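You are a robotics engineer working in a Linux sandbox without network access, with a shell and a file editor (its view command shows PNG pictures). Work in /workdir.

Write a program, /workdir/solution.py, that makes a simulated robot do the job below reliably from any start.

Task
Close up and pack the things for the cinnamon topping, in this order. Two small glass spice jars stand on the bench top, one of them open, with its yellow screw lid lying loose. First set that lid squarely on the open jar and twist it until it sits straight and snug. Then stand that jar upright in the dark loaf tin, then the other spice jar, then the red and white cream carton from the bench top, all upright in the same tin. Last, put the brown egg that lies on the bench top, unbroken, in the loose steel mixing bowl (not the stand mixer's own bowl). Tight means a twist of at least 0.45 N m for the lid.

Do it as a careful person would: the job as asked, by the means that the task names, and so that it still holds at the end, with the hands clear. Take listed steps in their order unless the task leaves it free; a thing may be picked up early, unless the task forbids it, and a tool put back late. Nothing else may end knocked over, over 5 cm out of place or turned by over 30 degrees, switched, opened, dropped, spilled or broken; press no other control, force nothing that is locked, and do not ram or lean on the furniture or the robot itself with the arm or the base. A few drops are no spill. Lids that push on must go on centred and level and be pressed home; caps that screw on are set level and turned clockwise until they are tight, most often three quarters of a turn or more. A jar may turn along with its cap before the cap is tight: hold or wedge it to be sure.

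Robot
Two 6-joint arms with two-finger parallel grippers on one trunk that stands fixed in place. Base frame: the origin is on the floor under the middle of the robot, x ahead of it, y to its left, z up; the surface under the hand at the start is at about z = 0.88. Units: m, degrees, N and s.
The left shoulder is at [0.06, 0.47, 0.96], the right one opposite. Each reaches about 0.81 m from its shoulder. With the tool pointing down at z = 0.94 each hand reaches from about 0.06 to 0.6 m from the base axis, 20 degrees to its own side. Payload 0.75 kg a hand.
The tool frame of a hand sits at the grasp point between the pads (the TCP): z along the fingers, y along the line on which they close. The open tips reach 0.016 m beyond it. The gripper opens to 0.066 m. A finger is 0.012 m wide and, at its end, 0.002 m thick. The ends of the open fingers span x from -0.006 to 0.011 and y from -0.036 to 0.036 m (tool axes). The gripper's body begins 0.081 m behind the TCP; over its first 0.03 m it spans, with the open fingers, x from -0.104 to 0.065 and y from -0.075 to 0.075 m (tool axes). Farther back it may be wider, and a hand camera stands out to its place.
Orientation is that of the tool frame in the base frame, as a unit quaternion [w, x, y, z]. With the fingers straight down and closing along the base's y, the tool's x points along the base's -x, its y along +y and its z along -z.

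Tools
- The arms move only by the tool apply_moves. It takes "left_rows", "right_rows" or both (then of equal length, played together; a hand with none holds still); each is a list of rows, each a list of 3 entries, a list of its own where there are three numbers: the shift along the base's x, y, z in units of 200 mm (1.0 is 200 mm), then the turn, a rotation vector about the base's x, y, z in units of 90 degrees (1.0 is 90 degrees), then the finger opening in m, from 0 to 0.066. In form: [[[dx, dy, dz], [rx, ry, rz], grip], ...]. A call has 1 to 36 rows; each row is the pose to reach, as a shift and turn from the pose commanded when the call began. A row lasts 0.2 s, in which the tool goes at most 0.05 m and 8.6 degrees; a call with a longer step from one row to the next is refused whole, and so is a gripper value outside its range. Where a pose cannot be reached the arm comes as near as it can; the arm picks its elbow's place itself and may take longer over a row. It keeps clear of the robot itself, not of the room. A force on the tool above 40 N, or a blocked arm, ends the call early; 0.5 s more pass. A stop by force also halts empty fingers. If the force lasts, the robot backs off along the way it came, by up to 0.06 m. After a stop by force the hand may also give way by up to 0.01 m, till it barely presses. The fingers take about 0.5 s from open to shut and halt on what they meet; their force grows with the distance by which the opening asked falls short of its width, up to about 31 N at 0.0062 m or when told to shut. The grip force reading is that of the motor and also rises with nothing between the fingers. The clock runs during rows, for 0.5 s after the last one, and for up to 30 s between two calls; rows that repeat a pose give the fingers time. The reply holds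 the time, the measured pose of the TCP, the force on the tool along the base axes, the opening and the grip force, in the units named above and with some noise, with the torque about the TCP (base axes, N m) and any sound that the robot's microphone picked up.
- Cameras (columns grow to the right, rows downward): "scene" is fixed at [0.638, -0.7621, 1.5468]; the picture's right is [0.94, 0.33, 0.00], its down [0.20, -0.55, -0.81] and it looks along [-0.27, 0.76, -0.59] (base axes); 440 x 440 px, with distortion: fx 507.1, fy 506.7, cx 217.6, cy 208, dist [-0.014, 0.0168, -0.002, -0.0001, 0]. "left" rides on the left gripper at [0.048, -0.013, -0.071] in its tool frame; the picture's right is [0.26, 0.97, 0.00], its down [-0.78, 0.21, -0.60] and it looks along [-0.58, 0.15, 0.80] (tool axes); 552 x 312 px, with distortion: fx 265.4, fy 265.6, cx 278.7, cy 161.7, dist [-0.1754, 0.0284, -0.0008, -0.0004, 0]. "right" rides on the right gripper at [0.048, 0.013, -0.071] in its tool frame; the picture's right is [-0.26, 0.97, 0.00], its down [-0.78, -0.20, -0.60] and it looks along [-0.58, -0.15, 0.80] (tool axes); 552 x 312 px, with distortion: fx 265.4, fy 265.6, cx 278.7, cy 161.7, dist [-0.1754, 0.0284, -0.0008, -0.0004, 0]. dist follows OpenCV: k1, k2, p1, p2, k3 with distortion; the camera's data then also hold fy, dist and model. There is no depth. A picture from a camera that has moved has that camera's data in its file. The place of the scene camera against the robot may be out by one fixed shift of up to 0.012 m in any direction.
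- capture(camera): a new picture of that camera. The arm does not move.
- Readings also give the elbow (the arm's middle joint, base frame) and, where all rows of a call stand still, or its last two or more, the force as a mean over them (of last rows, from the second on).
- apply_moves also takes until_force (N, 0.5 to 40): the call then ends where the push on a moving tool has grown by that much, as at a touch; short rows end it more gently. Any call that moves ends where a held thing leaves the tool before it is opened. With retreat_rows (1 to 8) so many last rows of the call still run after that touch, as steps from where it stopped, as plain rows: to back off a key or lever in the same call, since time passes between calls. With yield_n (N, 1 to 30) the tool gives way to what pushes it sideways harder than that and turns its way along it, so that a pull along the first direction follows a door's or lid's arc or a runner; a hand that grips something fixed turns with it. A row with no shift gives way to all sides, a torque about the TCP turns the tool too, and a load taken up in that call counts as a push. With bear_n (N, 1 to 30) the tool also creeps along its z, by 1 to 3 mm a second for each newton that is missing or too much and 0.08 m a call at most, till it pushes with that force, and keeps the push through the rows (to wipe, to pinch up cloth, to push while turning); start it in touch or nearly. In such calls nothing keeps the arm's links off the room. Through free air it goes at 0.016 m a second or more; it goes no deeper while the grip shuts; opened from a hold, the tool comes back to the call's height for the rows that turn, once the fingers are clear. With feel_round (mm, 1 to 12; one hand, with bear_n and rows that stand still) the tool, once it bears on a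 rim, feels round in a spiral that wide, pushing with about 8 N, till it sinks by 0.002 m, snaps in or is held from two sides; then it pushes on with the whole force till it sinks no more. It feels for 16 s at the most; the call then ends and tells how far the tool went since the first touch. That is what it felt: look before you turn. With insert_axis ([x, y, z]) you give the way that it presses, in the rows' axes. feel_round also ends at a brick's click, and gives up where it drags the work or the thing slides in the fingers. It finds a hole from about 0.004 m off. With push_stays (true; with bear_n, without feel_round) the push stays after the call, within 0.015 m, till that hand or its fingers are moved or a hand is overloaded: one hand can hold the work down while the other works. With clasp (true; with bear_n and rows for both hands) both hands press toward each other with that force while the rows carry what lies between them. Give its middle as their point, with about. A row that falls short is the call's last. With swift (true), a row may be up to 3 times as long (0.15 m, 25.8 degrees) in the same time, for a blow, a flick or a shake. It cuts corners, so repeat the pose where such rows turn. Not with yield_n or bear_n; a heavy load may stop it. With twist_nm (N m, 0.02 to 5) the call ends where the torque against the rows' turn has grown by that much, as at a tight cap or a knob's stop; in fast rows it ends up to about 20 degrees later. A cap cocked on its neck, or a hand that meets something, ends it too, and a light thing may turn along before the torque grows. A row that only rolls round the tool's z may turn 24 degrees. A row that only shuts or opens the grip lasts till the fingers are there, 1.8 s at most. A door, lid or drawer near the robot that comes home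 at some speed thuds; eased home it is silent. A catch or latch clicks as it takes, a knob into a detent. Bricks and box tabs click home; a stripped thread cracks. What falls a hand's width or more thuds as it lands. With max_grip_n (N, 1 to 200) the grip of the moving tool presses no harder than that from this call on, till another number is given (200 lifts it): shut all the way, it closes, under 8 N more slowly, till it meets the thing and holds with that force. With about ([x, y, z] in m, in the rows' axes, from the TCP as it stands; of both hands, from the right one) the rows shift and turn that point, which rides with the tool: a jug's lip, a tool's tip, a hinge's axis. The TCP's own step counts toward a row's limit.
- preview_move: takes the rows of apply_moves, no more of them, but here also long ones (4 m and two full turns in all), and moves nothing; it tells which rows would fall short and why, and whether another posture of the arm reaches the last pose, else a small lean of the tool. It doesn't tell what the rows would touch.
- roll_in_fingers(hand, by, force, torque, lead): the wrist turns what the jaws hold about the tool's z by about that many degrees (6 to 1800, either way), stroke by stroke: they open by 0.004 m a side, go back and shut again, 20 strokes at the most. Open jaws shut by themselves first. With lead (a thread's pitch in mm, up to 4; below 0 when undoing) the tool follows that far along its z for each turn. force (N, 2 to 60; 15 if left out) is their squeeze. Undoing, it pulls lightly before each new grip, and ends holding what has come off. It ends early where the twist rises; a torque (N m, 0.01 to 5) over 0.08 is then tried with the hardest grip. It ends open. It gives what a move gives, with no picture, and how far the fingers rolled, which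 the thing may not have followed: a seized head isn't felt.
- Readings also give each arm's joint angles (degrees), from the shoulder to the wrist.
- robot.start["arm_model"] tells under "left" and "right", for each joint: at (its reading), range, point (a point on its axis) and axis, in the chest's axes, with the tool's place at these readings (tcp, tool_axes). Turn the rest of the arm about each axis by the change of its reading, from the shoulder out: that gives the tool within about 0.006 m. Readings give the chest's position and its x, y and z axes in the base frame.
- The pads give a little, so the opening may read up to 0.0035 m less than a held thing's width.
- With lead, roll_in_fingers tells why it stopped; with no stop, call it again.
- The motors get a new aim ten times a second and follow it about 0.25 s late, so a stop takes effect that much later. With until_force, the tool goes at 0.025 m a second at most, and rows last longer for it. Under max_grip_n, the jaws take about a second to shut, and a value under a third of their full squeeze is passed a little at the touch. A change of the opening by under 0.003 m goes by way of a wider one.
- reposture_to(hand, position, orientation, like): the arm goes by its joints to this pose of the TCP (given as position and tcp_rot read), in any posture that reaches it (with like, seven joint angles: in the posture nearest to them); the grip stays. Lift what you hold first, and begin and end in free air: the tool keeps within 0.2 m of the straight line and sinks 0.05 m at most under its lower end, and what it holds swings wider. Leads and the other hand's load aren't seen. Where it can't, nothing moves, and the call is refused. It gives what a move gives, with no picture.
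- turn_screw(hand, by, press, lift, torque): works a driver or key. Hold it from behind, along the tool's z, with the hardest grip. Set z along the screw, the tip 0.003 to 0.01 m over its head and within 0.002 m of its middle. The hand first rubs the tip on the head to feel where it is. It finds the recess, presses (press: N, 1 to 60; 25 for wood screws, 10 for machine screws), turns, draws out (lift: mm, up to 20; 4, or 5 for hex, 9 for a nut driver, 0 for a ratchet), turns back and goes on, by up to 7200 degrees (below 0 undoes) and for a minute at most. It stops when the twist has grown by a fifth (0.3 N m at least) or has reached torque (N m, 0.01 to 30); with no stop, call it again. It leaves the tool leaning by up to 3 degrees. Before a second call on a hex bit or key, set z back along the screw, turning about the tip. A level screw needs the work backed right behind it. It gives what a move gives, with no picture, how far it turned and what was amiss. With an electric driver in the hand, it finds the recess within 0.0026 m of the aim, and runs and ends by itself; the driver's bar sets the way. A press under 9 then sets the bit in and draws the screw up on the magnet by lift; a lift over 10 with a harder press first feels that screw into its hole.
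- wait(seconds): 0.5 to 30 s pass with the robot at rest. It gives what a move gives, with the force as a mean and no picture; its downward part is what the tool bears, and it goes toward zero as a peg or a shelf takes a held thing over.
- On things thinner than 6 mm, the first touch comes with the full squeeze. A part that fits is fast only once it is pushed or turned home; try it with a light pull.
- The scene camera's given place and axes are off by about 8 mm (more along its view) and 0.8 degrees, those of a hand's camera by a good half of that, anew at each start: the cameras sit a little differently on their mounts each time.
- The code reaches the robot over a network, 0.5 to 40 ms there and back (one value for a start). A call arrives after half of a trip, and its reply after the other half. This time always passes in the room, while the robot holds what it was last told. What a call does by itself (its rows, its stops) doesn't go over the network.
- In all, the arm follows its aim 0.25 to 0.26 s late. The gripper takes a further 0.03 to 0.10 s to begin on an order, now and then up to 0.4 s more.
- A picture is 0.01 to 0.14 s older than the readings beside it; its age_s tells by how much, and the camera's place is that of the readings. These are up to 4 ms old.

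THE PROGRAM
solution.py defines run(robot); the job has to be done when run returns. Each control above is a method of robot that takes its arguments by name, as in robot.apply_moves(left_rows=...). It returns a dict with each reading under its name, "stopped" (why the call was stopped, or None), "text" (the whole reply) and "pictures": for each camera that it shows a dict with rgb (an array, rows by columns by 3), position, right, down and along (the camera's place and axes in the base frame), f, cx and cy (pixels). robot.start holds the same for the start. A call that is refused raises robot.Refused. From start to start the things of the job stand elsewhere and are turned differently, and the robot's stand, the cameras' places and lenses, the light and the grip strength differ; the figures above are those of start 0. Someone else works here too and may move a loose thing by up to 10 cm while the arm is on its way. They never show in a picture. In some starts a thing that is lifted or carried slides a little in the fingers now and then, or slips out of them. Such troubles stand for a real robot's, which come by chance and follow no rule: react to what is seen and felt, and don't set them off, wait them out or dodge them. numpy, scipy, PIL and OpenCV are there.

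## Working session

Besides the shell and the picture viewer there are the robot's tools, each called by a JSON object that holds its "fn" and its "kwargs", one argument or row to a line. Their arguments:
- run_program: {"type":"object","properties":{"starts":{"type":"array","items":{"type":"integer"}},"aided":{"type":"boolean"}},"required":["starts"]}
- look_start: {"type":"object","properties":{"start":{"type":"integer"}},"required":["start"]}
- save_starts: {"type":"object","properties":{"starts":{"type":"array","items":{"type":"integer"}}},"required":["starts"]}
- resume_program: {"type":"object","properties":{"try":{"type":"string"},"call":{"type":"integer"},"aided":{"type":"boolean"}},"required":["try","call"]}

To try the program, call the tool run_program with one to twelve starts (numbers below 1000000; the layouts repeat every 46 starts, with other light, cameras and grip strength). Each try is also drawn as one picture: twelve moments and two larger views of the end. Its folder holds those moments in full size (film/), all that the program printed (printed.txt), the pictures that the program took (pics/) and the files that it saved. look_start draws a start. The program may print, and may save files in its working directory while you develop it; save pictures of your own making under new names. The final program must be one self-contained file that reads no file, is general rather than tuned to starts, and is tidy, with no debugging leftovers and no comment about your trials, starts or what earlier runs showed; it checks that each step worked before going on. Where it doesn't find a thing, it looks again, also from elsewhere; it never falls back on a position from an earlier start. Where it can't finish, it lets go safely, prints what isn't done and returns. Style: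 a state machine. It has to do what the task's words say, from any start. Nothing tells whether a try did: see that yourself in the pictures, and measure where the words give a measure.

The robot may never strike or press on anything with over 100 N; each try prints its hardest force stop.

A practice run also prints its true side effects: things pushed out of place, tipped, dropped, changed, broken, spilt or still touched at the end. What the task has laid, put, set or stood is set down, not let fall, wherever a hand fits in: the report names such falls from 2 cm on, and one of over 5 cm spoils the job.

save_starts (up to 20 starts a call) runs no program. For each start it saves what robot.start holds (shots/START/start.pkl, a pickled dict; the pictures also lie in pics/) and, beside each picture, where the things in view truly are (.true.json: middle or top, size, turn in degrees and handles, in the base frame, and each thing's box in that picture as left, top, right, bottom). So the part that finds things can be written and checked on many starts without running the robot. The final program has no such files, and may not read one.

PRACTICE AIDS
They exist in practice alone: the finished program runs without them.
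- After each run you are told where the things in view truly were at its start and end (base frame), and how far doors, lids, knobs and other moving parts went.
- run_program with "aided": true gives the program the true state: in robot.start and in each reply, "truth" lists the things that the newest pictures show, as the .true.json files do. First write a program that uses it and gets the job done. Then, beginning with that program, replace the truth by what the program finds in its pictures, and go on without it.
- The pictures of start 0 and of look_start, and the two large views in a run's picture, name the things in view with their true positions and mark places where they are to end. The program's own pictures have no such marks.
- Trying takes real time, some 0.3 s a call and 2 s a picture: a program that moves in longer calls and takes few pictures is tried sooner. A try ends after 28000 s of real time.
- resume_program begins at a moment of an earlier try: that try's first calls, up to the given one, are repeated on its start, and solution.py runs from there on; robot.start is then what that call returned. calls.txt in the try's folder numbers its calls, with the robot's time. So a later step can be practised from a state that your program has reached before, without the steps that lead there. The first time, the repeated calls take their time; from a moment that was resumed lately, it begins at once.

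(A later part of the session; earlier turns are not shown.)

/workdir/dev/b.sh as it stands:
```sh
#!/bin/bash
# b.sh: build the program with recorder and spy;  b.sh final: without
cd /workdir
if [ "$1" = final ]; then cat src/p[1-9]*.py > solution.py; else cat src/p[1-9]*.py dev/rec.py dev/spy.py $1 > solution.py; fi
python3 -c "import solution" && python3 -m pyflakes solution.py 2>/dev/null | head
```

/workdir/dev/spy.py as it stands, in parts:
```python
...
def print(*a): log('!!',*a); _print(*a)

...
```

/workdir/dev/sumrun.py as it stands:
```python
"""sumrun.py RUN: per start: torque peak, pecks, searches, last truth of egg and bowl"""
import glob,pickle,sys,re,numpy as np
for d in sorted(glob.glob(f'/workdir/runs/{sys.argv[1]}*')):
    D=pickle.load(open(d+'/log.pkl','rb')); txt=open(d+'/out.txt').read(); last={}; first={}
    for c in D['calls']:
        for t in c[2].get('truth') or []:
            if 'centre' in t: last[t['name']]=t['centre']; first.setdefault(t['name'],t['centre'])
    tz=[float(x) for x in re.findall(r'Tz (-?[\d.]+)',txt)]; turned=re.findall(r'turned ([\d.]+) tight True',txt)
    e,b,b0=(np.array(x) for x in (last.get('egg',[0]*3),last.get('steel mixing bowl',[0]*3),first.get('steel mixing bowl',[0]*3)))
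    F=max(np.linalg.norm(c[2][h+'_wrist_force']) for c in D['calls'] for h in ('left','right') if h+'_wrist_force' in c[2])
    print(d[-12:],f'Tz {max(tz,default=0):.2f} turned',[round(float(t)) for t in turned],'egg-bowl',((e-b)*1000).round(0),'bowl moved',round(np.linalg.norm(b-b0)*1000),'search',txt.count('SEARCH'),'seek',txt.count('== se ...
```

View /workdir/m1.png

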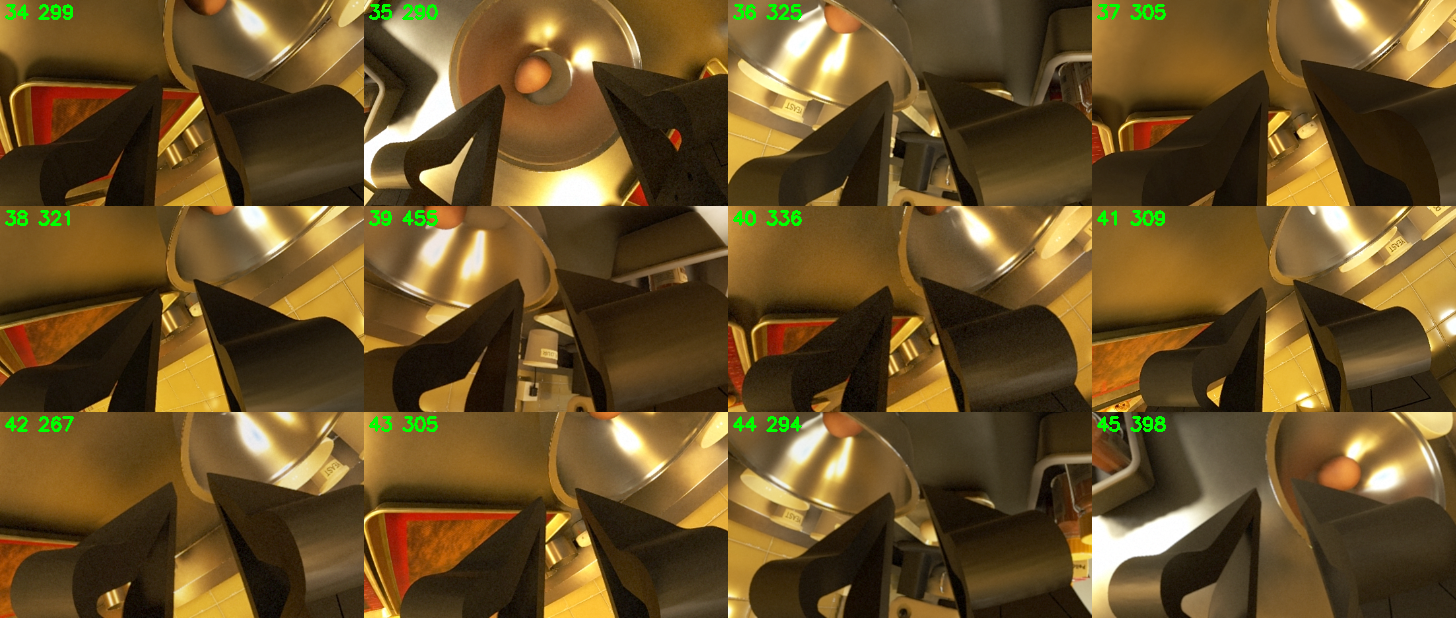

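View /workdir/m2.png

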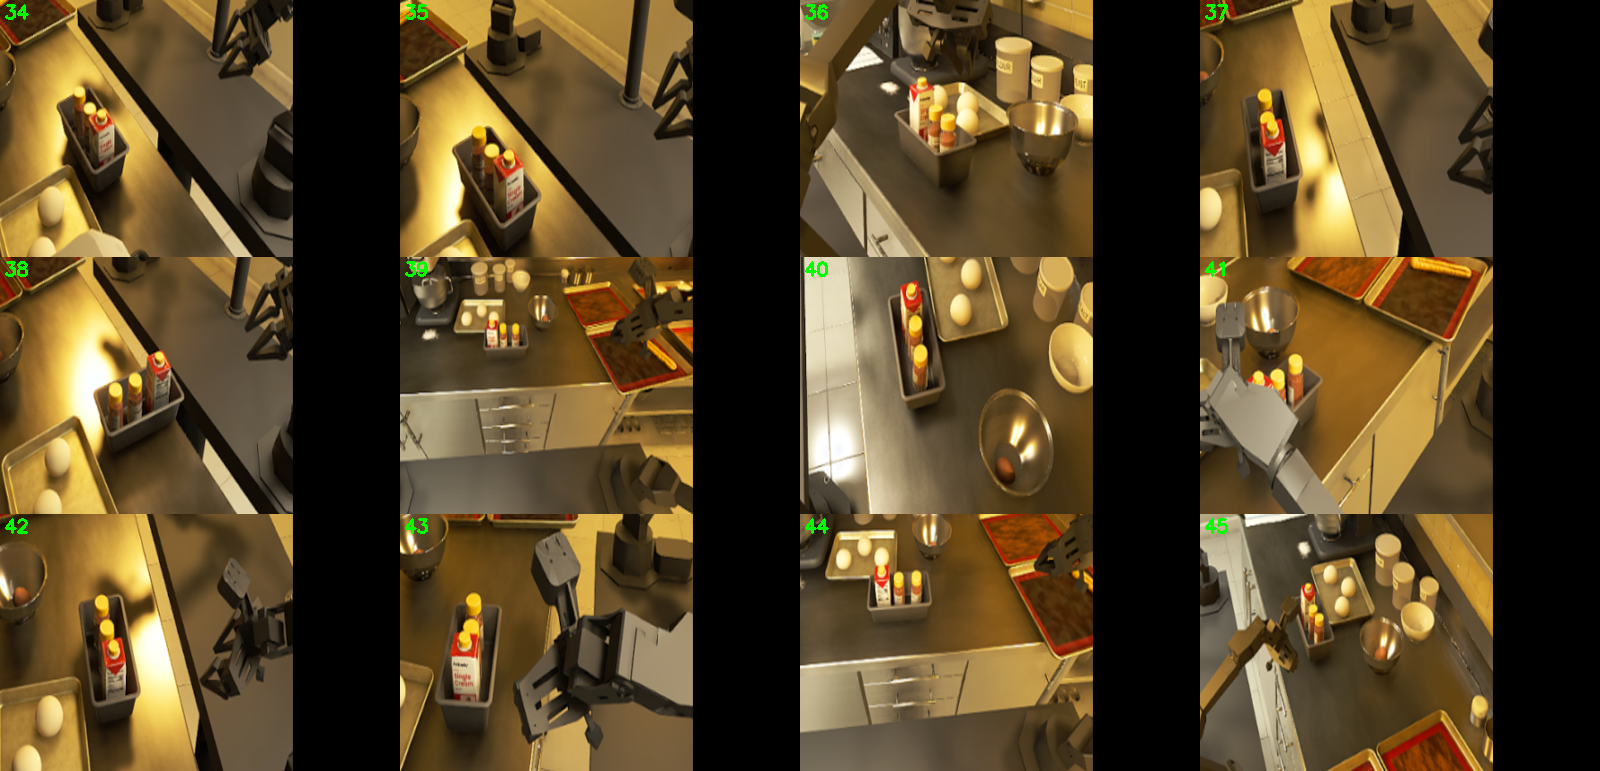

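```bash
cd /workdir; cp solution.py dev/final_v38.py; cat runs/048_start41/pics/309_right.json | head -c 600; echo; python3 - <<'EOF'
import glob,json,cv2,numpy as np,os
ims=[]
for s in (41,43):
    js=sorted(glob.glob(f'/workdir/runs/048_start{s}/pics/*_right.json'),key=lambda p:int(os.path.basename(p).split('_')[0]))[-7:]
    for j in js[:4]:
        im=cv2.imread(j[:-5]+'.png'); im=cv2.resize((255*(im/255)**.7).astype(np.uint8),None,fx=.66,fy=.66); cv2.putText(im,f'{s} '+os.path.basename(j)[:3],(4,18),0,.6,(0,255,0),2); ims.append(im)
cv2.imwrite('m1.png',np.vstack([np.hstack(ims[:4]),np.hstack(ims[4:])]))
EOF
```

```text
{"position": [0.5564, -0.1877, 1.0235], "right": [0.3556, 0.822, 0.4446], "down": [-0.0113, -0.472, 0.8815], "along": [0.9346, -0.3186, -0.1585], "f": 265.4, "cx": 278.7, "cy": 161.7, "fy": 265.6, "dist": [-0.1754, 0.0284, -0.0008, -0.0004, 0], "model": "radial", "age_s": 0.078}
```

View /workdir/m1.png

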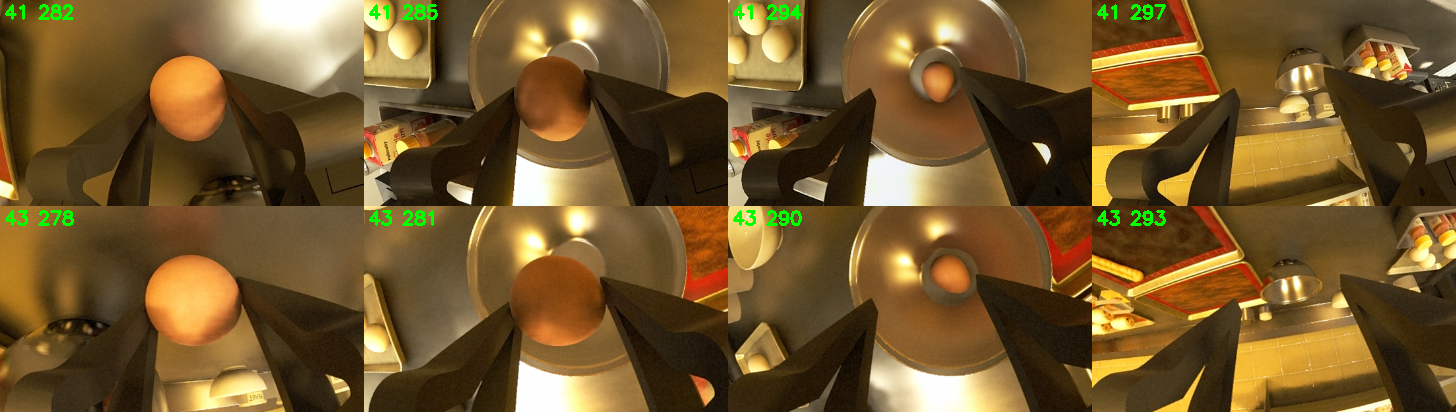

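```bash
cd /workdir; dev/b.sh; python3 -c "print([46*1500+l for l in (34,36,37,38,39,41,42,43,44)])"
```

```text
[69034, 69036, 69037, 69038, 69039, 69041, 69042, 69043, 69044]
```

{"fn": "run_program", "kwargs": {
  "starts": [35,39,45,69034,69036,69037,69038,69039,69040,69042,69043,69044],
  "aided": true
}}

```text
start 35: the program ran to its end; ended at 506 s after 260 calls; force stops 0; side effects: none; picture: runs/049_start35/film.png
truly, at the start (base frame, m): spice jar middle [0.349, -0.192, 0.93], turned 138.0 degrees; tin top [0.44, 0.05, 0.884], turned -90.0 degrees; spice jar middle [0.322, 0.224, 0.93], turned -177.0 degrees; single cream carton middle [0.325, 0.335, 0.946], turned 180.0 degrees; egg middle [0.52, -0.251, 0.9], turned -149.0 degrees; lid middle [0.322, 0.224, 0.974], turned -177.0 degrees; lid middle [0.325, 0.335, 1.011], turned 180.0 degrees; lid middle [0.31, -0.07, 0.889], turned -90.0 degrees; loaf tin middle [0.44, 0.05, 0.915], turned -90.0 degrees; steel mixing bowl middle [0.62, -0.219, 0.927], turned 104.0 degrees; raw bun middle [0.616, 0.13, 0.902]
truly, at the end (base frame, m): spice jar middle [0.436, -0.019, 0.934], turned 124.0 degrees; tin top [0.44, 0.05, 0.884], turned -90.0 degrees; spice jar middle [0.442, 0.043, 0.934], turned 79.0 degrees; single cream carton middle [0.442, 0.116, 0.95], turned -180.0 degrees; egg middle [0.619, -0.196, 0.904], turned 108.0 degrees; lid middle [0.442, 0.116, 1.015], turned -180.0 degrees; lid middle [0.442, 0.043, 0.978], turned 79.0 degrees; raw bun middle [0.62, 0.315, 0.905]; lid middle [0.436, -0.019, 0.979], turned -20.0 degrees; baking tray middle [0.384, -0.703, 0.893], turned -82.0 degrees
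truly, parts that move: top steel cabinet drawer slides from 0 (shut) to 475 (open) mm: 0 at the start, 0 to 0 on the way, 0 at the end; second steel cabinet drawer slides from 0 (shut) to 475 (open) mm: 0 at the start, 0 to 0 on the way, 0 at the end; stand mixer beater turns from 0 (shut) to 180 (open) degrees: 0 at the start, 0 to 0 on the way, 0 at the end; dial turns from 0 (shut) to 355 (open) degrees: 0 at the start, 0 to 0 on the way, 0 at the end
Setback in survey: not seen: lid, open jar
The job is done.

start 39: the program ran to its end; ended at 529 s after 299 calls; force stops 0; side effects: none; picture: runs/049_start39/film.png
truly, at the start (base frame, m): spice jar middle [0.501, -0.21, 0.93], turned -94.0 degrees; tin top [0.54, 0.0, 0.884], turned -90.0 degrees; spice jar middle [0.382, 0.098, 0.93], turned -136.0 degrees; single cream carton middle [0.539, 0.262, 0.946], turned 87.0 degrees; egg middle [0.452, -0.357, 0.899], turned 71.0 degrees; lid middle [0.41, -0.12, 0.889], turned -90.0 degrees; lid middle [0.539, 0.262, 1.011], turned 87.0 degrees; lid middle [0.382, 0.098, 0.974], turned -136.0 degrees; loaf tin middle [0.54, 0.0, 0.915], turned -90.0 degrees
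truly, at the end (base frame, m): spice jar middle [0.543, -0.057, 0.934], turned -76.0 degrees; spice jar middle [0.546, 0.014, 0.934], turned -141.0 degrees; single cream carton middle [0.544, 0.068, 0.95], turned 92.0 degrees; egg middle [0.675, -0.252, 0.903], turned -76.0 degrees; lid middle [0.544, 0.068, 1.015], turned 92.0 degrees
truly, parts that move: top steel cabinet drawer slides from 0 (shut) to 475 (open) mm: 0 at the start, 0 to 0 on the way, 0 at the end; second steel cabinet drawer slides from 0 (shut) to 475 (open) mm: 0 at the start, 0 to 0 on the way, 0 at the end; stand mixer beater turns from 0 (shut) to 180 (open) degrees: 0 at the start, 0 to 0 on the way, 0 at the end; stand mixer head turns from 0 (shut) to 50 (open) degrees: -0 at the start, -0 to -0 on the way, -0 at the end; dry goods cupboard door turns from 0 (shut) to 108 (open) degrees: 0 at the start, 0 to 0 on the way, 0 at the end
The job is done.

start 45: the program ran to its end; ended at 483 s after 264 calls; force stops 0; side effects: none; picture: runs/049_start45/film.png
truly, at the start (base frame, m): spice jar middle [0.331, -0.196, 0.93], turned -64.0 degrees; tin top [0.49, 0.05, 0.884], turned -90.0 degrees; spice jar middle [0.324, 0.094, 0.93], turned 169.0 degrees; single cream carton middle [0.481, 0.411, 0.946], turned -22.0 degrees; egg middle [0.549, -0.178, 0.899], turned 56.0 degrees; lid middle [0.324, 0.094, 0.974], turned 169.0 degrees; lid middle [0.36, -0.07, 0.889], turned -90.0 degrees; loaf tin middle [0.49, 0.05, 0.915], turned -90.0 degrees; lid middle [0.481, 0.411, 1.011], turned -22.0 degrees
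truly, at the end (base frame, m): spice jar middle [0.501, -0.016, 0.934], turned -103.0 degrees; tin top [0.49, 0.05, 0.884], turned -90.0 degrees; spice jar middle [0.49, 0.037, 0.934], turned 168.0 degrees; single cream carton middle [0.487, 0.115, 0.95], turned -91.0 degrees; egg middle [0.724, -0.131, 0.904], turned -60.0 degrees; lid middle [0.487, 0.115, 1.015], turned -91.0 degrees; lid middle [0.49, 0.037, 0.978], turned 168.0 degrees
truly, parts that move: top steel cabinet drawer slides from 0 (shut) to 475 (open) mm: 0 at the start, 0 to 0 on the way, 0 at the end; second steel cabinet drawer slides from 0 (shut) to 475 (open) mm: 0 at the start, 0 to 0 on the way, 0 at the end; stand mixer beater turns from 0 (shut) to 180 (open) degrees: 0 at the start, 0 to 0 on the way, 0 at the end; stand mixer head turns from 0 (shut) to 50 (open) degrees: -0 at the start, -0 to -0 on the way, -0 at the end; microwave power dial turns from 0 (shut) to 180 (open) degrees: 180 at the start, 180 to 180 on the way, 180 at the end
The job is done.

start 69034: the program ran to its end; ended at 492 s after 265 calls; force stops 0; side effects: none; picture: runs/049_start69034/film.png
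truly, at the start (base frame, m): spice jar middle [0.401, -0.141, 0.93], turned 6.0 degrees; tin top [0.49, 0.1, 0.884], turned -90.0 degrees; spice jar middle [0.384, 0.157, 0.93], turned 83.0 degrees; single cream carton middle [0.45, 0.437, 0.946], turned 1.0 degrees; egg middle [0.454, -0.134, 0.9], turned 2.0 degrees; bowl top [0.711, -0.227, 0.884], turned -101.0 degrees; lid middle [0.384, 0.157, 0.974], turned 83.0 degrees; lid middle [0.36, -0.02, 0.889], turned -90.0 degrees; loaf tin middle [0.49, 0.1, 0.915], turned -90.0 degrees; lid middle [0.45, 0.437, 1.011], turned 1.0 degrees
truly, at the end (base frame, m): spice jar middle [0.492, 0.03, 0.934], turned 1.0 degrees; tin top [0.49, 0.1, 0.884], turned -90.0 degrees; spice jar middle [0.492, 0.092, 0.934], turned 68.0 degrees; single cream carton middle [0.492, 0.169, 0.95], turned 1.0 degrees; egg middle [0.702, -0.241, 0.904], turned 78.0 degrees; bowl top [0.712, -0.229, 0.884], turned -103.0 degrees; lid middle [0.492, 0.169, 1.015], turned 1.0 degrees; lid middle [0.492, 0.092, 0.978], turned 68.0 degrees; baking tray middle [0.434, -0.653, 0.893], turned -82.0 degrees; stiff baking liner middle [0.434, -0.653, 0.882], turned -82.0 degrees; loaf tin middle [0.49, 0.1, 0.915], turned -90.0 degrees
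truly, parts that move: top steel cabinet drawer slides from 0 (shut) to 475 (open) mm: 0 at the start, 0 to 0 on the way, 0 at the end; second steel cabinet drawer slides from 0 (shut) to 475 (open) mm: 0 at the start, 0 to 0 on the way, 0 at the end; stand mixer beater turns from 0 (shut) to 180 (open) degrees: 0 at the start, 0 to 0 on the way, 0 at the end; stand mixer head turns from 0 (shut) to 50 (open) degrees: -0 at the start, -0 to -0 on the way, -0 at the end; dial turns from 0 (shut) to 355 (open) degrees: 0 at the start, 0 to 0 on the way, 0 at the end
The job is done.

start 69036: the program ran to its end; ended at 494 s after 278 calls; force stops 0; side effects: none; picture: runs/049_start69036/film.png
truly, at the start (base frame, m): spice jar middle [0.328, -0.204, 0.93], turned 44.0 degrees; tin top [0.44, 0.0, 0.884], turned -90.0 degrees; spice jar middle [0.297, 0.246, 0.93], turned -1.0 degrees; single cream carton middle [0.321, 0.166, 0.946], turned -39.0 degrees; egg middle [0.435, -0.318, 0.9], turned 93.0 degrees; bowl top [0.683, -0.172, 0.884], turned 167.0 degrees; lid middle [0.321, 0.166, 1.011], turned -40.0 degrees; lid middle [0.297, 0.246, 0.974], turned -1.0 degrees; lid middle [0.31, -0.12, 0.889], turned -90.0 degrees; loaf tin middle [0.44, 0.0, 0.915], turned -90.0 degrees; raw bun middle [0.616, 0.08, 0.902]
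truly, at the end (base frame, m): spice jar middle [0.444, -0.067, 0.934], turned 53.0 degrees; tin top [0.437, 0.001, 0.884], turned -89.0 degrees; spice jar middle [0.434, -0.007, 0.934], turned -15.0 degrees; single cream carton middle [0.442, 0.06, 0.95], turned 0.0 degrees; egg middle [0.671, -0.172, 0.903], turned 96.0 degrees; bowl top [0.686, -0.166, 0.884], turned 175.0 degrees; lid middle [0.444, -0.067, 0.979], turned 5.0 degrees; lid middle [0.442, 0.06, 1.015], turned 0.0 degrees; lid middle [0.434, -0.007, 0.978], turned -15.0 degrees
truly, parts that move: second steel cabinet drawer slides from 0 (shut) to 475 (open) mm: 0 at the start, 0 to 0 on the way, 0 at the end; top steel cabinet drawer slides from 0 (shut) to 475 (open) mm: 0 at the start, 0 to 0 on the way, 0 at the end; stand mixer beater turns from 0 (shut) to 180 (open) degrees: 0 at the start, 0 to 0 on the way, 0 at the end; right bench fridge door turns from 0 (shut) to 105 (open) degrees: 0 at the start, 0 to 0 on the way, 0 at the end
The job is done.

start 69037: the program ran to its end; ended at 482 s after 264 calls; force stops 0; side effects: none; picture: runs/049_start69037/film.png
truly, at the start (base frame, m): spice jar middle [0.52, -0.297, 0.93], turned -172.0 degrees; tin top [0.54, 0.0, 0.884], turned -90.0 degrees; spice jar middle [0.433, 0.205, 0.93], turned -172.0 degrees; single cream carton middle [0.505, 0.308, 0.946], turned 137.0 degrees; egg middle [0.546, -0.456, 0.899], turned 4.0 degrees; lid middle [0.433, 0.205, 0.974], turned -172.0 degrees; lid middle [0.41, -0.12, 0.889], turned -90.0 degrees; lid middle [0.505, 0.308, 1.011], turned 137.0 degrees; loaf tin middle [0.54, 0.0, 0.915], turned -90.0 degrees
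truly, at the end (base frame, m): spice jar middle [0.539, -0.063, 0.934], turned -142.0 degrees; spice jar middle [0.54, 0.005, 0.934], turned 157.0 degrees; single cream carton middle [0.54, 0.064, 0.95], turned 90.0 degrees; egg middle [0.725, -0.287, 0.904], turned 74.0 degrees; lid middle [0.54, 0.064, 1.015], turned 90.0 degrees
truly, parts that move: top steel cabinet drawer slides from 0 (shut) to 475 (open) mm: 0 at the start, 0 to 0 on the way, 0 at the end; second steel cabinet drawer slides from 0 (shut) to 475 (open) mm: 0 at the start, 0 to 0 on the way, 0 at the end; stand mixer beater turns from 0 (shut) to 180 (open) degrees: 0 at the start, 0 to 0 on the way, 0 at the end; stand mixer head turns from 0 (shut) to 50 (open) degrees: -0 at the start, -0 to -0 on the way, -0 at the end; dial turns from 0 (shut) to 355 (open) degrees: 0 at the start, 0 to 0 on the way, 0 at the end; dry goods cupboard door turns from 0 (shut) to 108 (open) degrees: 0 at the start, 0 to 0 on the way, 0 at the end
The job is done.

start 69038: the program ran to its end; ended at 547 s after 289 calls; force stops 0; side effects: none; picture: runs/049_start69038/film.png
truly, at the start (base frame, m): spice jar middle [0.384, -0.248, 0.93], turned -6.0 degrees; tin top [0.411, 0.157, 0.884], turned 172.0 degrees; spice jar middle [0.382, 0.29, 0.93], turned 176.0 degrees; single cream carton middle [0.491, 0.4, 0.946], turned 164.0 degrees; egg middle [0.553, -0.308, 0.9], turned 91.0 degrees; lid middle [0.382, 0.29, 0.974], turned 176.0 degrees; lid middle [0.36, -0.07, 0.889], turned -90.0 degrees; loaf tin middle [0.411, 0.157, 0.915], turned 172.0 degrees; lid middle [0.491, 0.4, 1.011], turned 164.0 degrees
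truly, at the end (base frame, m): spice jar middle [0.488, 0.14, 0.934], turned 64.0 degrees; tin top [0.411, 0.155, 0.884], turned 172.0 degrees; spice jar middle [0.419, 0.153, 0.934], turned 154.0 degrees; single cream carton middle [0.349, 0.166, 0.95], turned 80.0 degrees; egg middle [0.746, -0.204, 0.903], turned -96.0 degrees; lid middle [0.349, 0.166, 1.015], turned 80.0 degrees; lid middle [0.419, 0.153, 0.978], turned 154.0 degrees; loaf tin middle [0.411, 0.155, 0.915], turned 172.0 degrees; lid middle [0.488, 0.14, 0.979], turned 66.0 degrees
truly, parts that move: top steel cabinet drawer slides from 0 (shut) to 475 (open) mm: 0 at the start, 0 to 0 on the way, 0 at the end; second steel cabinet drawer slides from 0 (shut) to 475 (open) mm: 0 at the start, 0 to 0 on the way, 0 at the end; right bench fridge door turns from 0 (shut) to 105 (open) degrees: 0 at the start, 0 to 0 on the way, 0 at the end; stand mixer beater turns from 0 (shut) to 180 (open) degrees: 0 at the start, 0 to 0 on the way, 0 at the end; stand mixer head turns from 0 (shut) to 50 (open) degrees: -0 at the start, -0 to -0 on the way, -0 at the end; dial turns from 0 (shut) to 355 (open) degrees: 0 at the start, 0 to 0 on the way, 0 at the end
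The job is done.

start 69039: the program ran to its end; ended at 862 s after 521 calls; force stops 0; side effects: none; picture: runs/049_start69039/film.png
truly, at the start (base frame, m): spice jar middle [0.501, -0.21, 0.93], turned -94.0 degrees; spice jar middle [0.382, 0.098, 0.93], turned -136.0 degrees; single cream carton middle [0.539, 0.262, 0.946], turned 87.0 degrees; egg middle [0.452, -0.357, 0.899], turned 71.0 degrees; lid middle [0.382, 0.098, 0.974], turned -136.0 degrees; lid middle [0.41, -0.12, 0.889], turned -90.0 degrees; lid middle [0.539, 0.262, 1.011], turned 87.0 degrees; loaf tin middle [0.54, 0.0, 0.915], turned -90.0 degrees
truly, at the end (base frame, m): spice jar middle [0.542, -0.066, 0.934], turned -91.0 degrees; spice jar middle [0.546, 0.009, 0.934], turned -151.0 degrees; single cream carton middle [0.543, 0.065, 0.95], turned 93.0 degrees; egg middle [0.671, -0.247, 0.903], turned -52.0 degrees; lid middle [0.543, 0.065, 1.015], turned 93.0 degrees
truly, parts that move: top steel cabinet drawer slides from 0 (shut) to 475 (open) mm: 0 at the start, 0 to 0 on the way, 0 at the end; second steel cabinet drawer slides from 0 (shut) to 475 (open) mm: 0 at the start, 0 to 0 on the way, 0 at the end; stand mixer beater turns from 0 (shut) to 180 (open) degrees: 0 at the start, 0 to 0 on the way, 0 at the end; stand mixer head turns from 0 (shut) to 50 (open) degrees: -0 at the start, -0 to -0 on the way, -0 at the end; dry goods cupboard door turns from 0 (shut) to 108 (open) degrees: 0 at the start, 0 to 0 on the way, 0 at the end
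Setback in set_down: the lid does not come to rest in its place
Setback in set_down: the lid does not come to rest in its place
Setback in tighten: the right hand has no free way
Setback in tighten: the right arm cannot reach a pose
Setback in tighten: the right hand has no free way
Setback in tighten: the right hand has no free way
Setback in tighten: the right hand has no free way
The job is done.

start 69040: the program ran to its end; ended at 484 s after 262 calls; force stops 0; side effects: none; picture: runs/049_start69040/film.png
truly, at the start (base frame, m): spice jar middle [0.422, -0.21, 0.93], turned -180.0 degrees; tin top [0.54, 0.0, 0.884], turned -90.0 degrees; spice jar middle [0.391, 0.207, 0.93], turned 93.0 degrees; single cream carton middle [0.557, 0.312, 0.946], turned -62.0 degrees; egg middle [0.445, -0.355, 0.899], turned 6.0 degrees; bowl top [0.744, -0.265, 0.884], turned -162.0 degrees; lid middle [0.41, -0.12, 0.889], turned -90.0 degrees; lid middle [0.391, 0.207, 0.974], turned 93.0 degrees; lid middle [0.557, 0.312, 1.011], turned -63.0 degrees; loaf tin middle [0.54, 0.0, 0.915], turned -90.0 degrees
truly, at the end (base frame, m): spice jar middle [0.544, -0.057, 0.934], turned -166.0 degrees; spice jar middle [0.544, 0.011, 0.934], turned 78.0 degrees; single cream carton middle [0.544, 0.065, 0.95], turned -84.0 degrees; egg middle [0.753, -0.291, 0.903], turned 126.0 degrees; bowl top [0.749, -0.267, 0.884], turned -174.0 degrees; lid middle [0.544, 0.065, 1.015], turned -84.0 degrees
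truly, parts that move: top steel cabinet drawer slides from 0 (shut) to 475 (open) mm: 0 at the start, 0 to 0 on the way, 0 at the end; second steel cabinet drawer slides from 0 (shut) to 475 (open) mm: 0 at the start, 0 to 0 on the way, 0 at the end; stand mixer beater turns from 0 (shut) to 180 (open) degrees: 0 at the start, 0 to 0 on the way, 0 at the end; stand mixer head turns from 0 (shut) to 50 (open) degrees: -0 at the start, -0 to -0 on the way, -0 at the end; dial turns from 0 (shut) to 355 (open) degrees: 0 at the start, 0 to 0 on the way, 0 at the end; dry goods cupboard door turns from 0 (shut) to 108 (open) degrees: 0 at the start, 0 to 0 on the way, 0 at the end
The job is done.

start 69042: the program ran to its end; ended at 528 s after 300 calls; force stops 0; side effects: none; picture: runs/049_start69042/film.png
truly, at the start (base frame, m): spice jar middle [0.285, -0.181, 0.93], turned -150.0 degrees; tin top [0.44, 0.1, 0.884], turned -90.0 degrees; spice jar middle [0.302, 0.384, 0.93], turned 26.0 degrees; single cream carton middle [0.33, 0.211, 0.946], turned 172.0 degrees; egg middle [0.408, -0.125, 0.899], turned -168.0 degrees; lid middle [0.33, 0.211, 1.011], turned 172.0 degrees; lid middle [0.31, -0.02, 0.889], turned -90.0 degrees; loaf tin middle [0.44, 0.1, 0.915], turned -90.0 degrees; lid middle [0.302, 0.384, 0.974], turned 26.0 degrees; raw bun middle [0.616, 0.18, 0.902]
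truly, at the end (base frame, m): spice jar middle [0.441, 0.026, 0.934], turned -179.0 degrees; tin top [0.44, 0.1, 0.884], turned -90.0 degrees; spice jar middle [0.44, 0.093, 0.934], turned 12.0 degrees; single cream carton middle [0.441, 0.17, 0.95], turned 90.0 degrees; egg middle [0.666, -0.114, 0.903], turned -64.0 degrees; lid middle [0.441, 0.17, 1.015], turned 90.0 degrees; lid middle [0.44, 0.093, 0.978], turned 12.0 degrees; baking tray middle [0.384, -0.653, 0.893], turned -82.0 degrees; stiff baking liner middle [0.384, -0.653, 0.882], turned -82.0 degrees; loaf tin middle [0.44, 0.1, 0.915], turned -90.0 degrees; lid middle [0.441, 0.026, 0.979], turned -6.0 degrees; raw bun middle [0.62, 0.365, 0.905]
truly, parts that move: second steel cabinet drawer slides from 0 (shut) to 475 (open) mm: 0 at the start, 0 to 0 on the way, 0 at the end; top steel cabinet drawer slides from 0 (shut) to 475 (open) mm: 0 at the start, 0 to 0 on the way, 0 at the end; right bench fridge door turns from 0 (shut) to 105 (open) degrees: 0 at the start, 0 to 0 on the way, 0 at the end; dial turns from 0 (shut) to 355 (open) degrees: 0 at the start, 0 to 0 on the way, 0 at the end
Setback in set_down: the lid does not come to rest in its place
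The job is done.

start 69043: the program ran to its end; ended at 480 s after 264 calls; force stops 0; side effects: none; picture: runs/049_start69043/film.png
truly, at the start (base frame, m): spice jar middle [0.469, -0.124, 0.93], turned 24.0 degrees; tin top [0.478, 0.053, 0.884], turned 96.0 degrees; spice jar middle [0.345, 0.192, 0.93], turned 96.0 degrees; single cream carton middle [0.469, 0.378, 0.946], turned 45.0 degrees; egg middle [0.563, -0.247, 0.899], turned 134.0 degrees; bowl top [0.73, -0.252, 0.884], turned 74.0 degrees; lid middle [0.345, 0.192, 0.974], turned 96.0 degrees; lid middle [0.36, -0.07, 0.889], turned -90.0 degrees; loaf tin middle [0.478, 0.053, 0.915], turned 96.0 degrees; lid middle [0.469, 0.378, 1.011], turned 45.0 degrees
truly, at the end (base frame, m): spice jar middle [0.489, -0.026, 0.934], turned 11.0 degrees; tin top [0.478, 0.053, 0.884], turned 96.0 degrees; spice jar middle [0.482, 0.043, 0.934], turned 73.0 degrees; single cream carton middle [0.473, 0.119, 0.95], turned 6.0 degrees; egg middle [0.736, -0.285, 0.903], turned -65.0 degrees; bowl top [0.737, -0.255, 0.884], turned 67.0 degrees; lid middle [0.473, 0.119, 1.015], turned 6.0 degrees; lid middle [0.482, 0.043, 0.978], turned 73.0 degrees
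truly, parts that move: top steel cabinet drawer slides from 0 (shut) to 475 (open) mm: 0 at the start, 0 to 0 on the way, 0 at the end; second steel cabinet drawer slides from 0 (shut) to 475 (open) mm: 0 at the start, 0 to 0 on the way, 0 at the end; stand mixer beater turns from 0 (shut) to 180 (open) degrees: 0 at the start, 0 to 0 on the way, 0 at the end; stand mixer head turns from 0 (shut) to 50 (open) degrees: -0 at the start, -0 to -0 on the way, -0 at the end; dial turns from 0 (shut) to 355 (open) degrees: 0 at the start, 0 to 0 on the way, 0 at the end
The job is done.

start 69044: the program ran to its end; ended at 479 s after 271 calls; force stops 0; side effects: none; picture: runs/049_start69044/film.png
truly, at the start (base frame, m): spice jar middle [0.34, -0.193, 0.93], turned -51.0 degrees; spice jar middle [0.336, 0.099, 0.93], turned -141.0 degrees; single cream carton middle [0.376, 0.179, 0.946], turned -172.0 degrees; egg middle [0.511, -0.378, 0.9], turned -102.0 degrees; lid middle [0.36, -0.12, 0.889], turned -90.0 degrees; lid middle [0.376, 0.179, 1.011], turned -172.0 degrees; lid middle [0.336, 0.099, 0.974], turned -141.0 degrees; loaf tin middle [0.465, -0.003, 0.915], turned -90.0 degrees
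truly, at the end (base frame, m): spice jar middle [0.466, -0.075, 0.934], turned -70.0 degrees; spice jar middle [0.473, -0.003, 0.934], turned 175.0 degrees; single cream carton middle [0.466, 0.059, 0.95], turned -178.0 degrees; lid middle [0.466, -0.075, 0.979], turned -100.0 degrees; lid middle [0.466, 0.059, 1.015], turned -178.0 degrees
truly, parts that move: top steel cabinet drawer slides from 0 (shut) to 475 (open) mm: 0 at the start, 0 to 0 on the way, 0 at the end; second steel cabinet drawer slides from 0 (shut) to 475 (open) mm: 0 at the start, 0 to 0 on the way, 0 at the end
The job is done.
```

```bash
cd /workdir; cp dev/final_v38.py solution.py; python3 dev/sumrun.py 049 | cut -c1-200; grep -n "==\|!!\|plan \|truth\|sight\|turned" runs/049_start69039/out.txt | awk -F'[][ ]' '{print}' | sed 's/ real [0-9]*s//; s/^[0-9]*://' | tr -s ' ' | cut -c1-170 | sed -n '1,175p'
```

```text
/049_start35 Tz 0.69 turned [259] egg-bowl [ -4.  25. -23.] bowl moved 4 search 0 seek 0 picks oloJce F 31
/049_start39 Tz 0.73 turned [258] egg-bowl [ -7. -13. -24.] bowl moved 6 search 0 seek 0 picks olloJcbeb F 35
/049_start45 Tz 0.71 turned [261] egg-bowl [ -9.  27. -23.] bowl moved 4 search 0 seek 0 picks loJcbeb F 33
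9_start69034 Tz 0.69 turned [263] egg-bowl [-10. -12. -23.] bowl moved 2 search 2 seek 0 picks oloJcbeb F 34
9_start69036 Tz 0.71 turned [261] egg-bowl [-15.  -6. -24.] bowl moved 7 search 0 seek 0 picks oloJcbeb F 33
9_start69037 Tz 0.79 turned [256] egg-bowl [-11. -25. -23.] bowl moved 6 search 0 seek 0 picks oloJcbeb F 35
9_start69038 Tz 0.76 turned [257] egg-bowl [  3.   8. -24.] bowl moved 3 search 4 seek 0 picks oloJcbbeb F 34
9_start69039 Tz 0.69 turned [262] egg-bowl [-10.  -3. -24.] bowl moved 1 search 0 seek 0 picks ollllloJcbeb F 37
9_start69040 Tz 0.69 turned [256] egg-bowl [  4. -24. -24.] bowl moved 5 search 0 seek 0 picks oloJcbeb F 31
9_start69042 Tz 0.73 turned [260] egg-bowl [-12.  -1. -24.] bowl moved 5 search 0 seek 0 picks lloJcbeb F 30
9_start69043 Tz 0.69 turned [258] egg-bowl [ -1. -30. -24.] bowl moved 8 search 0 seek 0 picks oloJcbeb F 35
9_start69044 Tz 0.80 turned [257] egg-bowl [-21.  10. -24.] bowl moved 3 search 0 seek 0 picks looJcbeb F 31
[0 0s] == survey 
[47 99s] == choose 
[47 99s] == pick open jar
[47 99s] plan right cost 17.5 lean 15 h 0.048 q [31. 23. 85. -0. 57. 1.] goal [ 0.387 -0.18 0.8788]
[50 136s] sight open jar [50] d [ 1.4 0.7 -0.6] [ 0.4993 -0.2103 0.8782] tilt0 s0.62 
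[58 145s] == carry open jar
[59 145s] truth spice jar [0.5, -0.209, 0.945] -94.0 1
[62 150s] truth spice jar [0.389, -0.046, 0.961] -79.0 1
[63 150s] == set_down open jar
[69 159s] == review open jar
[70 159s] truth spice jar [0.392, -0.042, 0.93] -79.0 0
[73 164s] sight open jar [70, 72] d [ 2.8 3. -0.4] [ 0.3898 -0.042 0.8785] tilt0 s0.58 
[73 164s] == choose open jar
[73 164s] == pick lid
[73 164s] plan right cost 7.1 lean 0 h 0.017 q [ 45. 31. 76. -0. 73. -15.] goal [ 0.401 -0.18 0.8788]
[75 171s] sight lid [75] d [ 0.3 0.6 -0.6] [ 0.4077 -0.12 0.8783] tilt0 s0.68 
[83 181s] == carry lid
[84 181s] truth lid [0.408, -0.123, 0.905] -90.0 0
[87 183s] truth lid [0.404, -0.151, 0.906] -90.0 0
[88 183s] == set_down lid
[96 194s] == review lid
[97 194s] truth lid [0.405, -0.148, 0.889] -90.0 0
[100 198s] sight lid [97, 100] d [1.6 1.6 0.4] [ 0.4026 -0.1484 0.8792] tilt0 s0.68 
[100 198s] == choose lid
[100 198s] == pick lid
[100 198s] plan right cost 6.4 lean 0 h 0.017 q [43. 27. 83. 0. 70. -2.] goal [ 0.401 -0.21 0.8788]
[102 204s] sight lid [102] d [ 0.1 0.3 -0.6] [ 0.4027 -0.148 0.8785] tilt0 s0.70 
[108 210s] == carry lid
[109 210s] truth lid [0.405, -0.147, 0.908] -89.0 1
[112 213s] truth lid [0.402, -0.18, 0.906] -89.0 1
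[113 213s] == set_down lid
[118 221s] == review lid
[119 221s] truth lid [0.403, -0.181, 0.889] -89.0 0
[122 225s] sight lid [119, 122] d [ 0.1 -1.1 -0.3] [ 0.4011 -0.1811 0.8785] tilt0 s0.73 
[122 225s] == choose lid
[122 225s] == find_neck lid
[124 231s] sight open jar [124] d [0.3 0.6 1.1] [ 0.3901 -0.0415 0.8795] tilt0 s0.69 
[124 231s] == pick lid
[124 231s] plan right cost 19.5 lean 0 h 0.017 q [40. 23. 90. 0. 67. 25.] goal [ 0.3898 -0.042 0.9675]
[126 236s] sight lid [126] d [-0.1 0.1 0.1] [ 0.401 -0.181 0.8786] tilt0 s0.76 
[133 246s] == carry lid
[134 246s] truth lid [0.403, -0.18, 1.01] -89.0 0
[137 249s] truth lid [0.392, -0.042, 1.012] -59.0 2
[138 249s] == set_down lid
[163 280s] !! Setback in set_down: the lid does not come to rest in its place
[163 280s] == recover lid
[163 280s] == carry lid
[167 283s] truth lid [0.4, -0.12, 1.013] -44.0 1
[168 283s] == set_down lid
[175 294s] == review lid
[176 294s] truth lid [0.402, -0.12, 0.889] -44.0 0
[179 299s] sight lid [176, 179] d [-1.2 0.3 0.4] [ 0.3998 -0.1197 0.8792] tilt0 s0.66 
[179 299s] == choose lid
[179 299s] == find_neck lid
[181 305s] sight open jar [181] d [ 0.4 -0.2 -0.9] [ 0.3905 -0.0417 0.8787] tilt0 s0.63 
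[181 305s] == pick lid
[181 305s] plan right cost 21.0 lean 0 h 0.017 q [ 46. 30. 78. -0. 72. -14.] goal [ 0.3901 -0.0415 0.9685]
[183 310s] sight lid [183] d [ 0.1 0.3 -0.5] [ 0.3999 -0.1194 0.8787] tilt0 s0.66 
[189 318s] == carry lid
[193 321s] truth lid [0.392, -0.04, 1.014] -88.0 0
[196 324s] truth lid [0.391, -0.043, 1.015] -118.0 1
[199 328s] truth lid [0.394, -0.043, 1.014] 151.0 2
[200 328s] == set_down lid
[217 350s] !! Setback in set_down: the lid does not come to rest in its place
[217 350s] == recover lid
[217 350s] == carry lid
[218 350s] truth lid [0.393, -0.04, 1.013] 152.0 5
[221 353s] truth lid [0.404, -0.149, 1.01] -179.0 5
[224 355s] truth lid [0.404, -0.152, 1.012] -149.0 3
[225 355s] == set_down lid
[233 368s] == review lid
[237 373s] sight lid [234, 237] d [-0.5 0.6 -0.6] [ 0.4005 -0.1494 0.8782] tilt0 s0.77 
[237 373s] == choose lid
[237 373s] == find_neck lid
[239 379s] sight open jar [239] d [ 0.5 0.3 -0.4] [ 0.391 -0.0413 0.8783] tilt0 s0.67 
[239 379s] == pick lid
[239 379s] plan right cost 21.0 lean 0 h 0.017 q [43. 27. 84. 0. 69. 13.] goal [ 0.3905 -0.0417 0.9677]
[241 384s] sight lid [241] d [-0.2 0.1 0.6] [ 0.4003 -0.1493 0.8789] tilt0 s0.72 
[245 388s] truth lid [0.402, -0.149, 0.889] -134.0 1
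[246 391s] == carry lid
[247 391s] truth lid [0.405, -0.151, 1.015] -134.0 1
[251 394s] == set_down lid
[259 405s] == review lid
[260 405s] truth spice jar [0.394, -0.04, 0.93] -79.0 0
[260 405s] truth lid [0.394, -0.04, 0.977] -118.0 0
[263 411s] sight lid [260, 262] d [1.1 0.9 0.3] [ 0.392 -0.0404 0.9676] tilt0 s0.73 
[263 411s] == choose lid
[263 411s] == hold_jar lid
[266 421s] sight open jar [266] d [ 1.5 -0.1 0.9] [ 0.3925 -0.0414 0.8792] tilt0 s0.54 
[272 428s] == tighten open jar
[272 428s] !! Setback in tighten: the right hand has no free way
[272 428s] == recover open jar
[275 431s] == review open jar
[280 440s] sight open jar [276] d [-5. 1.8 2.6] [ 0.3873 -0.0404 0.8815] tilt0 s0.51 
[280 440s] == choose open jar
[280 440s] == hold_jar open jar
[283 450s] sight open jar [283] d [ 3.2 -0.3 -4.5] [ 0.3905 -0.0407 0.8769] tilt0 s0.58 
[289 458s] == tighten open jar
[291 464s] sight open jar [291] d [1.9 1.5 1.7] [ 0.3925 -0.0391 0.8787] tilt0 s0.55 
[291 464s] !! Setback in tighten: the right arm cannot reach a pose
[291 464s] == recover open jar
[294 468s] == review open jar
[300 484s] sight open jar [295] d [-2.4 1. 2.8] [ 0.3882 -0.04 0.8817] tilt0 s0.53 
[300 484s] == choose open jar
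[300 484s] == hold_jar open jar
[303 494s] sight open jar [303] d [ 2.4 -0.5 -4.6] [ 0.3906 -0.0404 0.8772] tilt0 s0.58 
[310 503s] == tighten open jar
[310 503s] !! Setback in tighten: the right hand has no free way
[310 503s] == recover open jar
[313 506s] == review open jar
[318 515s] sight open jar [314] d [-3.7 1.4 2.3] [ 0.3869 -0.0391 0.8813] tilt1 s0.50 
[318 515s] == choose open jar
[318 515s] == hold_jar open jar
[321 526s] sight open jar [321] d [ 5.6 -0.8 -2. ] [ 0.3925 -0.0399 0.8794] tilt1 s0.53 
[326 532s] == tighten open jar
[326 532s] !! Setback in tighten: the right hand has no free way
[326 532s] == recover open jar
[329 536s] == review open jar
[334 545s] sight open jar [330] d [-4.2 1.6 3.5] [ 0.3881 -0.0417 0.8824] tilt0 s0.52 
[334 545s] == choose open jar
[334 545s] == hold_jar open jar
[337 555s] sight open jar [337] d [ 4.7 -0.6 -3.2] [ 0.3928 -0.0423 0.8792] tilt0 s0.52 
[343 562s] == tighten open jar
[343 562s] !! Setback in tighten: the right hand has no free way
[343 562s] == recover open jar
[346 566s] == review open jar
[351 575s] sight open jar [347] d [-5.6 1.8 2.4] [ 0.3869 -0.0418 0.8813] tilt0 s0.48 
[351 575s] == choose open jar
[351 575s] == hold_jar open jar
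[354 585s] sight open jar [354] d [ 5.3 -1. -2.1] [ 0.3923 -0.0428 0.8793] tilt0 s0.52 
[360 592s] == tighten open jar
[362 598s] truth spice jar [0.395, -0.043, 0.931] -78.0 0
[362 598s] truth lid [0.395, -0.043, 0.978] -117.0 0
[362 598s] sight open jar [362] d [0.1 0.8 0.4] [ 0.3921 -0.0436 0.8796] tilt0 s0.54 
[383 636s] turned 262.3 tight True
[383 636s] == release_jar open jar
[387 646s] == review open jar
[388 646s] truth spice jar [0.39, -0.04, 0.93] -91.0 0
[388 646s] truth lid [0.39, -0.04, 0.975] -27.0 0
[392 655s] sight open jar [388, 391] d [-1.4 0.7 1.1] [ 0.3874 -0.0412 0.8797] tilt0 s0.62 
[392 655s] == choose open jar
[392 655s] == pick open jar
[392 655s] plan right cost 11.6 lean 45 h 0.056 q [ 66. 28. 86. -50. 57. -89.] goal [ 0.5394 -0.0605 0.8828]
[395 665s] sight open jar [395] d [-1.1 0.8 -0.2] [ 0.3863 -0.0405 0.8795] tilt0 s0.70 
[401 673s] == carry open jar
[402 673s] truth spice jar [0.389, -0.041, 1.017] -91.0 1
[402 673s] truth lid [0.39, -0.041, 1.062] -27.0 1
[405 676s] truth spice jar [0.545, -0.066, 1.017] -91.0 1
[405 676s] truth lid [0.545, -0.067, 1.062] -27.0 1
[406 676s] == set_down open jar
[414 688s] == review open jar
[415 688s] truth spice jar [0.542, -0.066, 0.934] -91.0 0
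[415 688s] truth lid [0.542, -0.066, 0.979] -27.0 0
[418 694s] sight open jar [415, 417, 418] d [-0.3 0.2 -0.4] [ 0.5391 -0.0662 0.8825] tilt0 s0.72 
[418 694s] == choose open jar
[418 694s] == pick other jar
[418 694s] plan left cost 14.9 lean 45 h 0.056 q [ 61. 14. 108. -57. 38. -93.] goal [0.5396 0.0055 0.8828]
[420 703s] sight other jar [420] d [-0.7 -0.9 -0.7] [0.3791 0.0956 0.8782] tilt0 s0.77 
[425 710s] == carry other jar
[426 710s] truth spice jar [0.384, 0.1, 1.016] -135.0 1
[426 710s] truth lid [0.385, 0.099, 1.06] -135.0 1
[429 713s] truth spice jar [0.542, 0.006, 1.018] -151.0 1
[429 713s] truth lid [0.542, 0.006, 1.062] -151.0 1
[430 713s] == set_down other jar
[437 724s] == review other jar
[438 724s] truth spice jar [0.546, 0.009, 0.934] -151.0 0
[438 724s] truth lid [0.546, 0.009, 0.978] -151.0 0
[441 731s] sight other jar [438, 440] d [ 3.2 1. -1.7] [0.5428 0.0065 0.8812] tilt0 s0.67 
[441 731s] == choose other jar
[441 731s] == pick carton
[441 731s] plan left cost 10.4 lean 60 h 0.078 q [ 4. 33. 81. 63. 77. -110.] goal [0.5398 0.0655 0.8828]
[443 738s] sight carton [443] d [-2.2 -1.1 0.6] [0.5356 0.2582 0.8795] tilt0 s0.55 
[451 748s] truth single cream carton [0.535, 0.263, 0.947] 85.0 0
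[451 748s] truth lid [0.535, 0.263, 1.011] 85.0 0
[452 750s] == carry carton
```

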